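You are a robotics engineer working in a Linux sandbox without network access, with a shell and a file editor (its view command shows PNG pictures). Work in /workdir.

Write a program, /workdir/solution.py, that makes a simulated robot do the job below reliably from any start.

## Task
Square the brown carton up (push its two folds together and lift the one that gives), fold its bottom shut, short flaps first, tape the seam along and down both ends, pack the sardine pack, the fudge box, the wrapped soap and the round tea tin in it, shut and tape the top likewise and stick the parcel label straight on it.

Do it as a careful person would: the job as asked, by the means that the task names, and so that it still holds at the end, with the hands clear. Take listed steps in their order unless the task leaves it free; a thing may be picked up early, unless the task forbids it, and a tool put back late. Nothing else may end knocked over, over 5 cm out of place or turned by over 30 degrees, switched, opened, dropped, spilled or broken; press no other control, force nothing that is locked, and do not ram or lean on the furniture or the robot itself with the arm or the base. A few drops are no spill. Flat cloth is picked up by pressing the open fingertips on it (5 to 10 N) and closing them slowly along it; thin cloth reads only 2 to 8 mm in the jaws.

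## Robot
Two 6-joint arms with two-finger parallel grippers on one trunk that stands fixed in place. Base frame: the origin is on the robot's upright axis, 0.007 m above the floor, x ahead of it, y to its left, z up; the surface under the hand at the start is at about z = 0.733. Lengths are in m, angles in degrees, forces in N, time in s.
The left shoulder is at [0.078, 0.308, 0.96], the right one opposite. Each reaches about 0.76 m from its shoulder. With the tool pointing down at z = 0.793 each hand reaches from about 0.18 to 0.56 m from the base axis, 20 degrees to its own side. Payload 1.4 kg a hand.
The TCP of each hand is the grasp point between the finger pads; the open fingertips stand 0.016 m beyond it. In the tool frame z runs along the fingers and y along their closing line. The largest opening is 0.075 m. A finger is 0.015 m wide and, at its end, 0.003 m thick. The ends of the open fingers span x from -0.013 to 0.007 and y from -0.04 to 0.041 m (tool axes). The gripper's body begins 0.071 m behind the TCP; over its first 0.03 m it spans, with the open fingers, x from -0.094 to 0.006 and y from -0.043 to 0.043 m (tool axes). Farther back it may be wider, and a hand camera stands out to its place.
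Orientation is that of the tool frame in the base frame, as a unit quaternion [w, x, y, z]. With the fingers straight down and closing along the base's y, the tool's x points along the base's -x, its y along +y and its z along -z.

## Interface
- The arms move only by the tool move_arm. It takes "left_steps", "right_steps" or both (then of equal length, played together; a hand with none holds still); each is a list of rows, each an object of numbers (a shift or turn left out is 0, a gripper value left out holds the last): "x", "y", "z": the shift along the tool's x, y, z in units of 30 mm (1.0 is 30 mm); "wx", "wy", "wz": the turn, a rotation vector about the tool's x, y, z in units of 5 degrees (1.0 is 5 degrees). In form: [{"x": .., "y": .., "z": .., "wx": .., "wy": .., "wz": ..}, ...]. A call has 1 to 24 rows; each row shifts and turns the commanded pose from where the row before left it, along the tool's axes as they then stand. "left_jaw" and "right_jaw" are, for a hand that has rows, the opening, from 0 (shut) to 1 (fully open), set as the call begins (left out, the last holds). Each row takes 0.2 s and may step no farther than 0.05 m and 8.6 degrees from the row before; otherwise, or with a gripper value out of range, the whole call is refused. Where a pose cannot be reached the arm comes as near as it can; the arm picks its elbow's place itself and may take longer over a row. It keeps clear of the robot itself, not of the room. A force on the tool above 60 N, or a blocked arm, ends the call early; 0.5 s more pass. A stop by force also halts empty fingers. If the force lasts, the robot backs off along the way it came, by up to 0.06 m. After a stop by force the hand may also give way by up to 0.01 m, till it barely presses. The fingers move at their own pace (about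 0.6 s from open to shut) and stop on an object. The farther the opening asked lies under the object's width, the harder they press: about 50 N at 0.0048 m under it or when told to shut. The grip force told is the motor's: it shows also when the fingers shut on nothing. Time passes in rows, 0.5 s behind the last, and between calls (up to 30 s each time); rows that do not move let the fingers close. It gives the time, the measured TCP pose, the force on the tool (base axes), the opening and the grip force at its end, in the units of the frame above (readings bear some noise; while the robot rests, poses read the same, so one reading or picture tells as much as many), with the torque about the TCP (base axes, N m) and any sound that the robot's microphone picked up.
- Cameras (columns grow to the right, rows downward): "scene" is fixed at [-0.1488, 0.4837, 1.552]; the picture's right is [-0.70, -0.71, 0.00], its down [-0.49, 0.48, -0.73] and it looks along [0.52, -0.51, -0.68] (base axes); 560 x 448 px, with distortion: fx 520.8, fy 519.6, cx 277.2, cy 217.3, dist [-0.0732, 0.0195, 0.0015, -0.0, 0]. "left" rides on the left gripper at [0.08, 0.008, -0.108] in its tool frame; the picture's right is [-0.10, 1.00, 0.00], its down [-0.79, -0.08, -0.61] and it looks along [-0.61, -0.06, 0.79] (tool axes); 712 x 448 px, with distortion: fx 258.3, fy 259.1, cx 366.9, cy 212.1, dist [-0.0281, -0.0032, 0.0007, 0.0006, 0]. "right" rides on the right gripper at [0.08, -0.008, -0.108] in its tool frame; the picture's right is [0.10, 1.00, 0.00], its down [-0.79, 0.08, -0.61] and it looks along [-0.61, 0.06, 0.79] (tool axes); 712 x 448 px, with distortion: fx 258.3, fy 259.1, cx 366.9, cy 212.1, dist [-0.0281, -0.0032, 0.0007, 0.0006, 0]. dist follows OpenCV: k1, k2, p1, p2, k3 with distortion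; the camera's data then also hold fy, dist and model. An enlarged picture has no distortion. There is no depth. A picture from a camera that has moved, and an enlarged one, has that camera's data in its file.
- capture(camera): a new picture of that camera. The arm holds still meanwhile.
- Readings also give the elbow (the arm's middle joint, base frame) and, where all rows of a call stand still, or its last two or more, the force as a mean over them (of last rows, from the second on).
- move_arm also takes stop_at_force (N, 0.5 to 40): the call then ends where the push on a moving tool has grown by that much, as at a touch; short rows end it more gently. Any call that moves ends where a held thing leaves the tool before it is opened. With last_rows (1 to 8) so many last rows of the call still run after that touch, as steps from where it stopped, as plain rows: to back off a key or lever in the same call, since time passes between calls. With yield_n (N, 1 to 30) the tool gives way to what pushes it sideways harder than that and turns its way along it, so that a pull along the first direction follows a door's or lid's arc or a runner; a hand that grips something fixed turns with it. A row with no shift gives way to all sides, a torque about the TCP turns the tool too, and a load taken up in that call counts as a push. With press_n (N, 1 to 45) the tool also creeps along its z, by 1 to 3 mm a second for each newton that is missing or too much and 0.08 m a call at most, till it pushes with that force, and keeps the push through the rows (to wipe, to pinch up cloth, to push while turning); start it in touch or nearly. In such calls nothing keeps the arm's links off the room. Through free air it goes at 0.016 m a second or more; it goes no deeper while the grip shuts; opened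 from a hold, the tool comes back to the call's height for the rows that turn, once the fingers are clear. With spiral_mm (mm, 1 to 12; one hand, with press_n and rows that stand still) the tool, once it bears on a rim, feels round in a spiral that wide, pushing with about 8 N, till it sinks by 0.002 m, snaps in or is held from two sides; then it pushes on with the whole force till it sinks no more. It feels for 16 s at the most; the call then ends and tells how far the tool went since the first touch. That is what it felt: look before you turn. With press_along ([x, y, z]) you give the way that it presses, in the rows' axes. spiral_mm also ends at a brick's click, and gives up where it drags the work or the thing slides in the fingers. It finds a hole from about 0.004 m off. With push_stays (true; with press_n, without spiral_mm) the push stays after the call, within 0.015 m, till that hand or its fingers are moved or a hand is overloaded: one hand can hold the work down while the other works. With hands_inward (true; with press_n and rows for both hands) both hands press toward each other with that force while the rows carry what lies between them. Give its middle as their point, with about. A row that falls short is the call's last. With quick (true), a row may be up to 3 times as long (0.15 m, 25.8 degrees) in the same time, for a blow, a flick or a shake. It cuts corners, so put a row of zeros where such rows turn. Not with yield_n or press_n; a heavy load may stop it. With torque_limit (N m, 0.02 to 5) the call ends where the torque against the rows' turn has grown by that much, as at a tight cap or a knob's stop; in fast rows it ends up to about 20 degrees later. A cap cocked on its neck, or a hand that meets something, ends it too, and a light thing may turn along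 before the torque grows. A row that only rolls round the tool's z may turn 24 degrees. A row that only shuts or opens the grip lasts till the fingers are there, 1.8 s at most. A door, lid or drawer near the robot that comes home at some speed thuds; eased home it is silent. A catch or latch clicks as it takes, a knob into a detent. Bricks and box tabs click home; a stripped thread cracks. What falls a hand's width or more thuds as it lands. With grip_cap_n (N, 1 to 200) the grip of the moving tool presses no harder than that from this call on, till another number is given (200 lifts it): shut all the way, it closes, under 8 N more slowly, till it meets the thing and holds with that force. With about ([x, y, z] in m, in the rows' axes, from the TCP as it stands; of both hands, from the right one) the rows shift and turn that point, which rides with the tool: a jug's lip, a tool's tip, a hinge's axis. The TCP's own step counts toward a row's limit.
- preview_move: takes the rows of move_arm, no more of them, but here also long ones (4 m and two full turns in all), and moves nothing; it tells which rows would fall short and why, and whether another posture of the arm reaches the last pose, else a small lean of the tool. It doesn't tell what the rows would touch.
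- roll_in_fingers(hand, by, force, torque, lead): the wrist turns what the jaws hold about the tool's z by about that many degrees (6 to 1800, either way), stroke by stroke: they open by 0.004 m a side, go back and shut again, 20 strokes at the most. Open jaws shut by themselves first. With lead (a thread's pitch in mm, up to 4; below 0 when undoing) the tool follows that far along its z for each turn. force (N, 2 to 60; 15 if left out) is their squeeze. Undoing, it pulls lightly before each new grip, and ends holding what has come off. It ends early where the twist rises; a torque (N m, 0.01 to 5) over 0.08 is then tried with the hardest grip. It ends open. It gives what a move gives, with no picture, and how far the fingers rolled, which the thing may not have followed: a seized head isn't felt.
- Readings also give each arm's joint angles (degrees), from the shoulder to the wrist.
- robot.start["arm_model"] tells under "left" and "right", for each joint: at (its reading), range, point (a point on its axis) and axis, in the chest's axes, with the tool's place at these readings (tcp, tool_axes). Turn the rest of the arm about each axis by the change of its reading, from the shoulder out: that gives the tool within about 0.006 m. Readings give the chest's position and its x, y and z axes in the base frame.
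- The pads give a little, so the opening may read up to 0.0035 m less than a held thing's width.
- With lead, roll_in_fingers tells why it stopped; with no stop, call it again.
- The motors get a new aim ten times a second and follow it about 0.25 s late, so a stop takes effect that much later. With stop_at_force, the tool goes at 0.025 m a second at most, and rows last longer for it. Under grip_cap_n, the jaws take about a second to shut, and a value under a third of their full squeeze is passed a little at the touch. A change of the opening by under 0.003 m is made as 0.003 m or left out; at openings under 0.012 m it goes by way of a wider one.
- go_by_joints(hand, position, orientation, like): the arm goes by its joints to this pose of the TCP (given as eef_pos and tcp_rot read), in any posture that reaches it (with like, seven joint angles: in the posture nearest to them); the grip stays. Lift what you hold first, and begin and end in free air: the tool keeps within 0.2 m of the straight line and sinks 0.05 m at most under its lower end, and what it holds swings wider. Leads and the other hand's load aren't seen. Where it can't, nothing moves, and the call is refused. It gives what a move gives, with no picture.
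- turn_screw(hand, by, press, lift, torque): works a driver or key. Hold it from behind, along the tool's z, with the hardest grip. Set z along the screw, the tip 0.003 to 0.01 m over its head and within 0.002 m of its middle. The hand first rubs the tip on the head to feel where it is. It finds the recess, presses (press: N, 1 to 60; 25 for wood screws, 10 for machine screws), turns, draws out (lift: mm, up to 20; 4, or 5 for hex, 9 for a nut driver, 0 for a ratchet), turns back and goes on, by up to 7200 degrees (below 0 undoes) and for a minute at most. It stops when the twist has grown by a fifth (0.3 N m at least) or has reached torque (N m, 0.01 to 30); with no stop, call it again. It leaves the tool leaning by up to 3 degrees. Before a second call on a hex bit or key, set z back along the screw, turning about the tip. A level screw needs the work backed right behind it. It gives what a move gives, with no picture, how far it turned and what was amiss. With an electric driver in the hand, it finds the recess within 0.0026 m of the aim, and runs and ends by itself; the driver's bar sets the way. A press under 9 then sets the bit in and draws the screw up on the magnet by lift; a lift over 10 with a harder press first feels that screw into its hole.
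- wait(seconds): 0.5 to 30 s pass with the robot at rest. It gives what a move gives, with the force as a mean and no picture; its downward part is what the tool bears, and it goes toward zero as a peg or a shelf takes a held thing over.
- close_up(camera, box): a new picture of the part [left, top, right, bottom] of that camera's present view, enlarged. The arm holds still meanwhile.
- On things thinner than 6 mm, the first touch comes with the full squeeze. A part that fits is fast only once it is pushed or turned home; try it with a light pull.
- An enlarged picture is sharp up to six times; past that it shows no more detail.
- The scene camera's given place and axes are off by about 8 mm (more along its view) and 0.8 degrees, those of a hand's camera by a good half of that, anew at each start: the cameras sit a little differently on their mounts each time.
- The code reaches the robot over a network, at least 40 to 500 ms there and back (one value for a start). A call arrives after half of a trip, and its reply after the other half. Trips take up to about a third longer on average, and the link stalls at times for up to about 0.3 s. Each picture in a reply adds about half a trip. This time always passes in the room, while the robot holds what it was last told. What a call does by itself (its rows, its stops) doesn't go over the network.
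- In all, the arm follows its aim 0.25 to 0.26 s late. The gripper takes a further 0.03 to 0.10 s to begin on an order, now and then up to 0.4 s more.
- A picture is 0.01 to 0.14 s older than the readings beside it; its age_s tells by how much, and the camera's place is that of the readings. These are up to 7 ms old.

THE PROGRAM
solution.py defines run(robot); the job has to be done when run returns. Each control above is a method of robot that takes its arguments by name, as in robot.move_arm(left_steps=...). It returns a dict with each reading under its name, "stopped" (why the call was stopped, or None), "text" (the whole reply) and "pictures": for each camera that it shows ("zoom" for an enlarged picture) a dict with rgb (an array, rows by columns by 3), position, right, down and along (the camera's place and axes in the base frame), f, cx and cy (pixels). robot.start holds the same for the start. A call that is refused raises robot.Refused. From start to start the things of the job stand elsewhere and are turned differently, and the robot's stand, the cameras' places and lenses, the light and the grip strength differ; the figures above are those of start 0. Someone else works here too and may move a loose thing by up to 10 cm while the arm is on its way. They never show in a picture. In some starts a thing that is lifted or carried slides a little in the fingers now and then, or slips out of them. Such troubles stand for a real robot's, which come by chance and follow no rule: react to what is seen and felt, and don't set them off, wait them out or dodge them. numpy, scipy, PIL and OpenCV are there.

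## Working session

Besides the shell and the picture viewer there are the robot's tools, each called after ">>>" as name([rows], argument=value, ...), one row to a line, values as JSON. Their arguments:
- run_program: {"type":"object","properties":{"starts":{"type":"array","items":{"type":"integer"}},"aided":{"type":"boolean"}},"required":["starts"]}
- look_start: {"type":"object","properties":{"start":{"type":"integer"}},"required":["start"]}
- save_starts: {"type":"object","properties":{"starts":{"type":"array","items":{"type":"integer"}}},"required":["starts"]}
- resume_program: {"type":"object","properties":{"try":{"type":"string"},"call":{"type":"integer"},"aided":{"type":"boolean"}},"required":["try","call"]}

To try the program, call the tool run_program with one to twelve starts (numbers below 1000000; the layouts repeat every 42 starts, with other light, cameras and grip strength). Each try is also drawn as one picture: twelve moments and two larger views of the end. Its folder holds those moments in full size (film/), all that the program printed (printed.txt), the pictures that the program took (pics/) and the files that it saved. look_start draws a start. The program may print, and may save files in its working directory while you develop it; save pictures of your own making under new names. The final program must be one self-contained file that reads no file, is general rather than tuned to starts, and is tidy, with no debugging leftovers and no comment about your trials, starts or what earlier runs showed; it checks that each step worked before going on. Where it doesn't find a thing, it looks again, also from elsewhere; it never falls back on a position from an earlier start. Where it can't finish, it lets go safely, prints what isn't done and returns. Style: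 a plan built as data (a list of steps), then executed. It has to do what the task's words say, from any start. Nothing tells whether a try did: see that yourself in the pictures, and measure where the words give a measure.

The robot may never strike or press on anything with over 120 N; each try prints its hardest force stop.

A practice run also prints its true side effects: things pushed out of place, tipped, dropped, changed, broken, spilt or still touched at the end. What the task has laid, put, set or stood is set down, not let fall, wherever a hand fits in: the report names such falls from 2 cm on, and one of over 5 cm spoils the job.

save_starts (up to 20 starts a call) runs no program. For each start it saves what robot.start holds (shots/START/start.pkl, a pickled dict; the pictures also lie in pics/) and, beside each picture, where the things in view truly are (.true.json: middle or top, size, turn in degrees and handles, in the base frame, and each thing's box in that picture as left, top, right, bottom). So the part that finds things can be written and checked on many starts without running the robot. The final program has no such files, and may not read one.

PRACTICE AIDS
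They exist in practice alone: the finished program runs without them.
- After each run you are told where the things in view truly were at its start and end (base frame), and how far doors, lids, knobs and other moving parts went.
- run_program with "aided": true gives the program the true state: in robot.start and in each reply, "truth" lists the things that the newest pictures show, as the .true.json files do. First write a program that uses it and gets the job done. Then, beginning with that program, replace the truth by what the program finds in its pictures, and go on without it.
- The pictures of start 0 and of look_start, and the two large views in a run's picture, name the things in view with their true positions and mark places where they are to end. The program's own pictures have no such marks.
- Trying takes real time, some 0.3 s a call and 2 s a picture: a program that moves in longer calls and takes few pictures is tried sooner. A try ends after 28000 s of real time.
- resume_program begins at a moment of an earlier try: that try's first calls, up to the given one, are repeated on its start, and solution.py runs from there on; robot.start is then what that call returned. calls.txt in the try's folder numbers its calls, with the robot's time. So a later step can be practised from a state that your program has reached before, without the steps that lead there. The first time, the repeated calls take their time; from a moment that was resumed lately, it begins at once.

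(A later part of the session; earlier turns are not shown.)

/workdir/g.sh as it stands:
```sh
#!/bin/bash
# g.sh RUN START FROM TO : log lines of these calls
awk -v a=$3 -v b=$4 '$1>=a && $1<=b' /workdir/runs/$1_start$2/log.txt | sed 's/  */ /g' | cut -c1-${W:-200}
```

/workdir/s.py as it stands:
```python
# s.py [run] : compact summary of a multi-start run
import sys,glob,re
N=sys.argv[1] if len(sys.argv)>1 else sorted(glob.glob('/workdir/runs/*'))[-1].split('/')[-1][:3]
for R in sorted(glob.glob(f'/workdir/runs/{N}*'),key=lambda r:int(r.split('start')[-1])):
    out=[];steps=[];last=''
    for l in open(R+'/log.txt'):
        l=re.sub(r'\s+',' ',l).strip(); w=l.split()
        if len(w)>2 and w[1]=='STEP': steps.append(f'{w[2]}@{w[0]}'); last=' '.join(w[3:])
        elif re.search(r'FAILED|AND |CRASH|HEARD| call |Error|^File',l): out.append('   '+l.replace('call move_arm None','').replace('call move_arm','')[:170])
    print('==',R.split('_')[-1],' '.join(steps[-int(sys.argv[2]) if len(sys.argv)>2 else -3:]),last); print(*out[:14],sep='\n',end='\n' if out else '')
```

View /workdir/v/a.png

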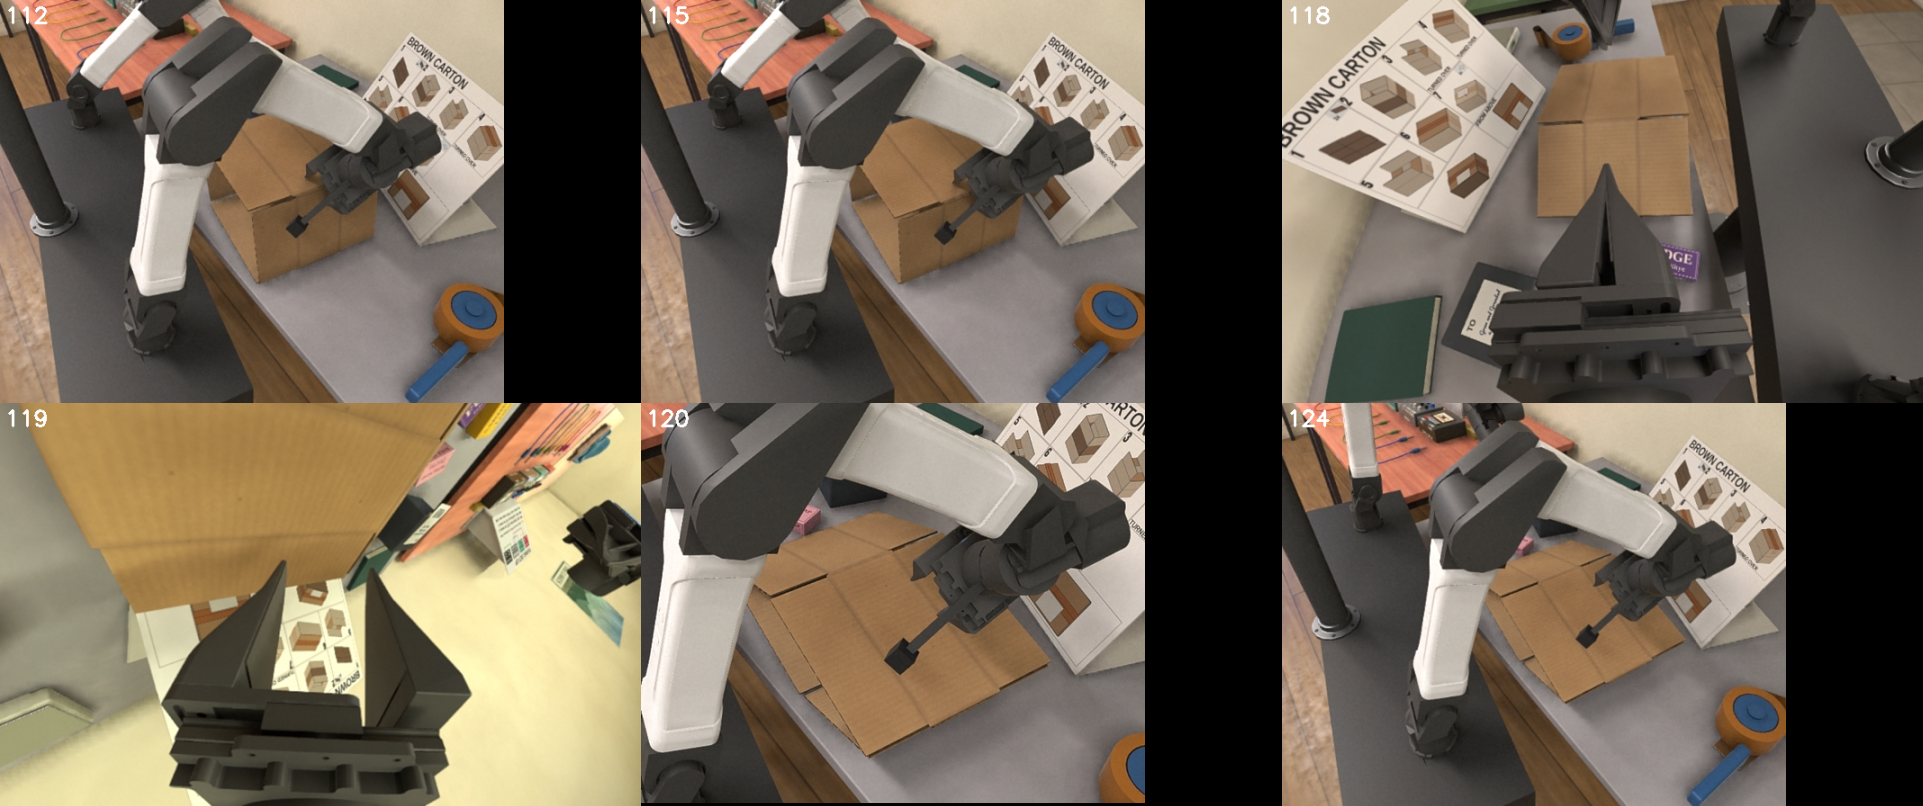

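```bash
cd /workdir; sed -n 150,230p p/mover.py; grep -h " (95 " runs/1{27,28,29,30}_*/log.txt | sed 's/TRUE.* c /c /; s/top.*//' | awk '{$1="";print}' | cut -c25-80 | paste - - - | head -20
```

```text
        self.release(side, width + 0.011)
        self.creep({side: choice.poses[1::-1]}, 0.012, 3, 6, speed=0.08, grip_cap_n=200)

    def free_spots(self, name, thing, keep_off=(), handy=1.0, but=None):
        """Level frames for a thing on the table, the best first, and what each costs for lack of room and for being unhandy for the right arm."""
        half = level_frames(name, thing)[1]
        x, y, yaw = grid(np.arange(0.2, 0.6, 0.025), np.arange(-0.6, 0.45, 0.025), range(0, 180, 45)).T
        spots = pose(np.c_[x, y, np.full(len(x), self.table + half[2])], rot(Z, yaw))
        reach = {side: np.linalg.norm((np.r_[spots, [thing.pose]][:, :3, 3] - SHOULDER[side])[:, :2], axis=1) for side in SIDES}
        own, other = ((np.maximum(0, np.abs(reach[side] - 0.34) - 0.1) / 0.03) ** 2 for side in (SIDES if thing.pose[1, 3] > -0.1 else SIDES[::-1]))
        cost = self.crowding(spots, [Solid(pose(), half)], self.solids(name, but) + list(keep_off), 0.055, 0.002) + 2 * np.hypot(x - thing.pose[0, 3], y - thing.pose[1, 3])
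        cost += (handy * np.clip((reach["right"] - 0.42) / 0.04, 0, 1.5) ** 2 + np.minimum(own, other + other[-1] + 5))[:-1] + (np.maximum(0, 0.28 - x) / 0.03) ** 2
        best = np.argsort(cost)[:200]
        spots = np.array([spots[best], spots[best] @ turn(Z, 180)])
        taking = self.rate("right", [Stage(spots @ pose((0.025 - half[2]) * Z, rot(Y, 162)), OPEN, self.solids(name, but, *["carton"] * lying(self.carton)))], stay=0)
        cost = cost[best] + handy * np.minimum(taking.reshape(2, -1).min(0) / FAIR, 1)
        best = np.argsort(cost)[:30]
        return np.concatenate(spots[:, best]), np.tile(cost[best], 2)

    def setting_down(self, name, thing, keep_off=(), handy=1.0):
        """The errand of setting a good on a free spot."""
        spots, costs = self.free_spots(name, thing, keep_off, handy)
        return Errand(name, *grips_on(level_frames(name, thing)[1]), spots, costs - costs[0])

    def shift_aside(self, name, keep_off=(), handy=1.0):
        errand = self.setting_down(name, self.things[name], keep_off, handy)
        if keep_off and gap(errand.goals[0], self.things[name].pose)[0] < 0.012:
            return
        side = self.take(errand)
        self.put(side, errand)
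        self.close_look(side, name)
        self.step_back()

    def make_room(self, zone, *keep_off):
        """Move the goods that reach into a solid out of it."""
        for name in GOODS:
            balls = balls_round(shape(name, self.things[name]), pose())
            if (distance(balls[:, :3], zone) < balls[:, 3]).any():
                self.shift_aside(name, [solid._replace(half=np.subtract(solid.half, 0.02)) for solid in (zone, *keep_off)])
]) ([0 3 3] [-1 0 -2]))) c 98		]) ([-3 3 -1] [-0 2 -4]))) c 93
	]) ([2 1 0] [0 1 -3]))) c 97	
-2]) ([-4 4 0] [1 1 -3]))) c 98		 -1]) ([-1 1 -1] [0 1 -5]))) c 98
	 -0]) ([-3 1 -1] [0 1 -5]))) c 97	-1]) ([-2 3 3] [-1 1 -3]))) c 98
	-2]) ([-0 0 1] [-0 -0 -3]))) c 99	7]) ([1 2 2] [0 1 -2]))) c 91
	3]) ([1 1 2] [0 1 -5]))) c 97	
11]) ([1 2 3] [0 1 -4]))) c 103		-2]) ([-2 4 0] [-0 1 -4]))) c 96
 -2]) ([0 -1 2] [-0 0 -4]))) c 97		7]) ([1 -1 -0] [0 0 -4]))) c 93
	]) ([1 3 1] [0 1 -4]))) c 97	
-2]) ([-1 4 5] [-3 0 -1]))) c 99		1]) ([-0 2 6] [-2 -0 -2]))) c 97
8]) ([-4 0 -1] [-1 0 -3]))) c 93		-1]) ([-1 1 3] [-1 0 -3]))) c 97
-2]) ([-1 0 2] [-1 -0 -2]))) c 97	-2]) ([-1 0 3] [-1 -0 -2]))) c 98	2]) ([-1 3 2] [-0 1 -3]))) c 96
	1]) ([1 1 2] [1 1 -4]))) c 99	
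]) ([1 2 4] [0 1 -3]))) c 97		0]) ([3 2 4] [1 1 -3]))) c 95
]) ([4 2 7] [0 1 -2]))) c 102	]) ([1 0 -0] [0 1 -4]))) c 96	
]) ([-3 4 1] [-1 0 -2]))) c 98		2]) ([0 2 5] [-0 0 -2]))) c 97
	6]) ([-2 2 0] [0 2 -5]))) c 94	
3]) ([2 0 1] [-0 1 -4]))) c 96	-1]) ([2 -1 2] [-0 0 -3]))) c 99	
1]) ([1 3 1] [1 1 -4]))) c 97		9]) ([-1 4 2] [1 3 -5]))) c 92
	) ([1 3 2] [-1 1 -2]))) c 99	
```

```bash
cd /workdir; W=200 ./g.sh 130 56 0 46 | grep "tea\|fudge\|soap\|sardine"; W=200 ./g.sh 130 59 800 900 | grep -v "  down \|strain" | head -50
```

```text
46 seen sardine pack 0.75/0.75 295 [272 288 14] 16 ERR [-2 3 1] -0.8 [-0.02]
46 seen fudge box 0.82/0.82 375 [274 154 19] 172 ERR [-1 0 2] 0.1 [-0]
46 seen wrapped soap 0.67/0.67 494 [397 205 14] 121 ERR [-2 -1 3] 0.9 [-0.04]
46 seen tea tin 0.50/0.64 486 [358 78 21] 64 ERR [-0 1 4] -0 [-0.08]
810 seen carton 0.84/0.84 496 [423 -191 51] yaw 119 roll 0 pitch 0 c 89 top [-1 1 -3 -2] bot [90 90 90 90] ERR [-3 -0 1] -0.5 [-1 0 0 -2 -1 0 -0 0 -0]
816 seen carton 0.83/0.83 497 [423 -191 50] yaw 119 roll 0 pitch 0 c 89 top [-1 1 -3 -3] bot [90 90 90 90] ERR [-3 -0 -1] -0.5 [-1 0 0 -3 -1 0 -0 0 -0]
818 seen fudge box 0.78/0.78 93 [441 -116 26] 117 ERR [-1 -1 2] 0.2 [-0.02]
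818 seen tea tin 0.00/0.02 46 [493 -224 27] 135 ERR [121 -179 8] 0 [-0.09]
818 seen wrapped soap 0.68/0.68 65 [438 -238 22] 121 ERR [0 0 -9] 0.1 [0.03]
818 seen sardine pack 0.52/0.52 77 [484 -214 22] 120 ERR [-0 2 3] -0.8 [-0.02]
824 seen tea tin 0.22/0.25 48 [301 -956 20] 165 ERR [-71 -911 1] 0 [-0]
827 seen tea tin 0.13/0.20 34 [351 -32 19] 118 ERR [-21 13 1] 0 [-0.01]
830 seen tea tin 0.21/0.24 48 [296 -976 20] 165 ERR [-76 -931 1] 0 [0.01]
833 seen tea tin 0.17/0.20 31 [450 -937 20] 0 ERR [78 -892 1] -0 [-0.01]
836 seen tea tin 0.00/0.03 92 [780 112 20] 30 ERR [408 157 1] -0 [-0]
839 seen tea tin 0.20/0.21 30 [598 -985 20] 165 ERR [226 -940 1] 0 [-0.02]
842 seen tea tin 0.18/0.22 48 [295 -1.01e+03 20] 165 ERR [-77 -965 1] 0 [0.02]
842 FAILED pack the tea tin is nowhere in sight (pack:77 hunt:141)
845 at failure TRUE [427 -191 51] yaw 120 roll 0 pitch 0 c 90 top [-2 1 -0 -1] bot [90 90 90 90]
856 seen carton 0.84/0.84 486 [423 -191 51] yaw 119 roll 0 pitch 0 c 89 top [-1 1 -3 -3] bot [90 90 90 90] ERR [-4 0 0] -0.6 [-1 0 0 -2 -1 0 -0 0 -0]
862 seen carton 0.83/0.83 486 [423 -191 50] yaw 119 roll 0 pitch 0 c 89 top [-1 1 -3 -3] bot [90 90 90 90] ERR [-4 0 -0] -0.6 [-1 0 0 -3 -2 0 -0 0 -0]
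864 seen fudge box 0.79/0.79 93 [440 -116 25] 118 ERR [-2 -1 2] 1.1 [-0.02]
864 seen tea tin 0.00/0.03 47 [489 -215 27] 30 ERR [117 -170 8] -0 [-0.09]
864 seen wrapped soap 0.70/0.70 65 [439 -238 22] 121 ERR [1 -0 -10] 0.2 [0.04]
864 seen sardine pack 0.55/0.55 77 [484 -215 22] 121 ERR [-0 1 2] 0 [-0]
870 seen tea tin 0.22/0.26 48 [300 -946 20] 165 ERR [-72 -901 1] 0 [-0.01]
873 seen tea tin 0.11/0.18 37 [351 -31 19] 119 ERR [-21 14 1] 0 [-0.01]
876 seen tea tin 0.21/0.24 48 [296 -979 20] 165 ERR [-76 -934 1] 0 [0.01]
879 seen tea tin 0.18/0.21 38 [446 -985 19] 15 ERR [74 -940 1] -0 [0]
882 seen tea tin 0.18/0.51 19 [374 -45 20] 165 ERR [2 0 1] 0 [-0.01]
885 seen tea tin 0.19/0.19 48 [943 -953 20] 75 ERR [571 -908 1] -0 [-0.01]
888 seen tea tin 0.11/0.13 43 [441 -1e+03 20] 15 ERR [69 -955 1] -0 [-0.01]
888 FAILED pack the tea tin is nowhere in sight (pack:77 hunt:141)
891 at failure TRUE [426 -191 51] yaw 120 roll 0 pitch 0 c 90 top [-2 1 -0 -1] bot [90 90 90 90]
```

```bash
cd /workdir; ls; wc -l p/*.py; python3 s.py 130 | head -80
```

```text
L.sh
build.py
ck
ckbak
dev_solution.py
dry.py
e1.py
g.sh
l.sh
mk.sh
ov.py
p
pic.py
pics
runs
s.py
sh.py
shots
snap
solution.py
src
start0
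sub.py
t
tile.py
top.py
v
x1.py
   142 p/arms.py
   259 p/closer.py
   434 p/former.py
   119 p/geometry.py
   155 p/gunner.py
   185 p/handler.py
    86 p/harness.py
   131 p/job.py
   128 p/labeller.py
   126 p/models.py
   188 p/mover.py
    98 p/packer.py
   216 p/planner.py
   242 p/rig.py
   250 p/sight.py
   142 p/survey.py
   149 p/taper.py
    19 p/trace_dev.py
   114 p/turner.py
  3183 total
== start51 25@1317 26@1355 27@1431 press_label | sim 1879 wall 2373 cpu 230
   976  (the right forearm leant on something, up to 6 N)
   977 call wait None (the right forearm leant on something, up to 7 N)
   979  (the right forearm leant on something, up to 7 N)
== start52 25@1459 26@1498 27@1575 press_label | sim 2513 wall 2856 cpu 283
   266 FAILED square the carton did not stay square (square:434)
== start53 25@1304 26@1341 27@1416 press_label | sim 1826 wall 2352 cpu 228
== start54 25@1209 26@1254 27@1328 press_label | sim 1763 wall 2311 cpu 225
== start56 3@319 2@371 3@374 lay_handy | sim 490 wall 585 cpu 88
   104  stopped in row 1 (right hand): the held thing left the tool; the commanded pose is now the measured one ()
   128 FAILED open_up the carton is not as it should be (open_up:384 raise_walls:287 watch:148)
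   191 FAILED open_up the walls did not stay upright (open_up:384 raise_walls:288)
   244 FAILED open_up the walls did not stay upright (open_up:384 raise_walls:288)
   298 FAILED open_up the walls did not stay upright (open_up:384 raise_walls:288)
   353 FAILED open_up the walls did not stay upright (open_up:384 raise_walls:288)
   406 FAILED open_up the walls did not stay upright (open_up:384 raise_walls:288)
== start58 25@1352 26@1391 27@1466 press_label | sim 2059 wall 2616 cpu 228
== start59 14@671 15@722 16@769 pack | sim 1087 wall 1395 cpu 152
   795  stopped in row 7 (right hand): the held thing left the tool; the commanded pose is now the measured one ()
   795 FAILED pack stopped in row 7 (right hand): the held thing left the tool; the commanded pose is now the measured one (pack:88 come_to:184 go:183 play:159)
   842 FAILED pack the tea tin is nowhere in sight (pack:77 hunt:141)
   888 FAILED pack the tea tin is nowhere in sight (pack:77 hunt:141)
   934 FAILED pack the tea tin is nowhere in sight (pack:77 hunt:141)
   980 FAILED pack the tea tin is nowhere in sight (pack:77 hunt:141)
   1026 FAILED pack the tea tin is nowhere in sight (pack:77 hunt:141)
== start70 25@1205 26@1244 27@1318 press_label | sim 1976 wall 2450 cpu 236
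== start72 8@626 7@660 8@666 fold_short | sim 1216 wall 1426 cpu 223
   403 FAILED fold_long the right hand lacks reach or room (fold_long:254 shut_long:225 come_to:182)
   445 FAILED fold_long the right hand lacks reach or room (fold_long:254 shut_long:225 come_to:182)
   487 FAILED fold_long the right hand lacks reach or room (fold_long:254 shut_long:225 come_to:182)
   571 FAILED fold_long the right arm cannot go that way (fold_long:255 shut_long:234 let_rise:210 move:181)
   639 FAILED fold_long the carton was moved (fold_long:254 shut_long:223 pinch:320 check_still:161)
   678 FAILED fold_long the carton was moved (fold_long:254 shut_long:223 pinch:320 check_still:161)
== start85 25@1318 26@1358 27@1434 press_label | sim 1794 wall 2382 cpu 230
   699  stopped in row 7 (right hand): the held thing left the tool; the commanded pose is now the measured one ()
   699 FAILED pack stopped in row 7 (right hand): the held thing left the tool; the commanded pose is now the measured one (pack:83 take:127 move:182 play:159)
   738  stopped in row 9 (right hand): the held thing left the tool; the commanded pose is now the measured one ()
   738 FAILED pack stopped in row 9 (right hand): the held thing left the tool; the commanded pose is now the measured one (pack:83 take:127 move:182 play:159)
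== start87 25@1294 26@1331 27@1407 press_label | sim 1866 wall 2498 cpu 241
== start151 25@1737 26@1778 27@1854 press_label | sim 2640 wall 2907 cpu 288
   61 FAILED lay_handy the jaws missed the fudge box (lay_handy:180 make_room:188 shift_aside:178 take:125 seize:104)
   887 FAILED return_gun the right hand lacks reach or room (return_gun:154 move_gun:107 take:117 come_to:182)
   939 FAILED return_gun the jaws missed the tape gun (return_gun:154 move_gun:104 haul_gun:87 seize:104)
   995 FAILED return_gun the jaws missed the tape gun (return_gun:154 move_gun:104 haul_gun:87 seize:104)
   1045 FAILED return_gun the jaws missed the tape gun (return_gun:154 move_gun:104 haul_gun:87 seize:104)
```

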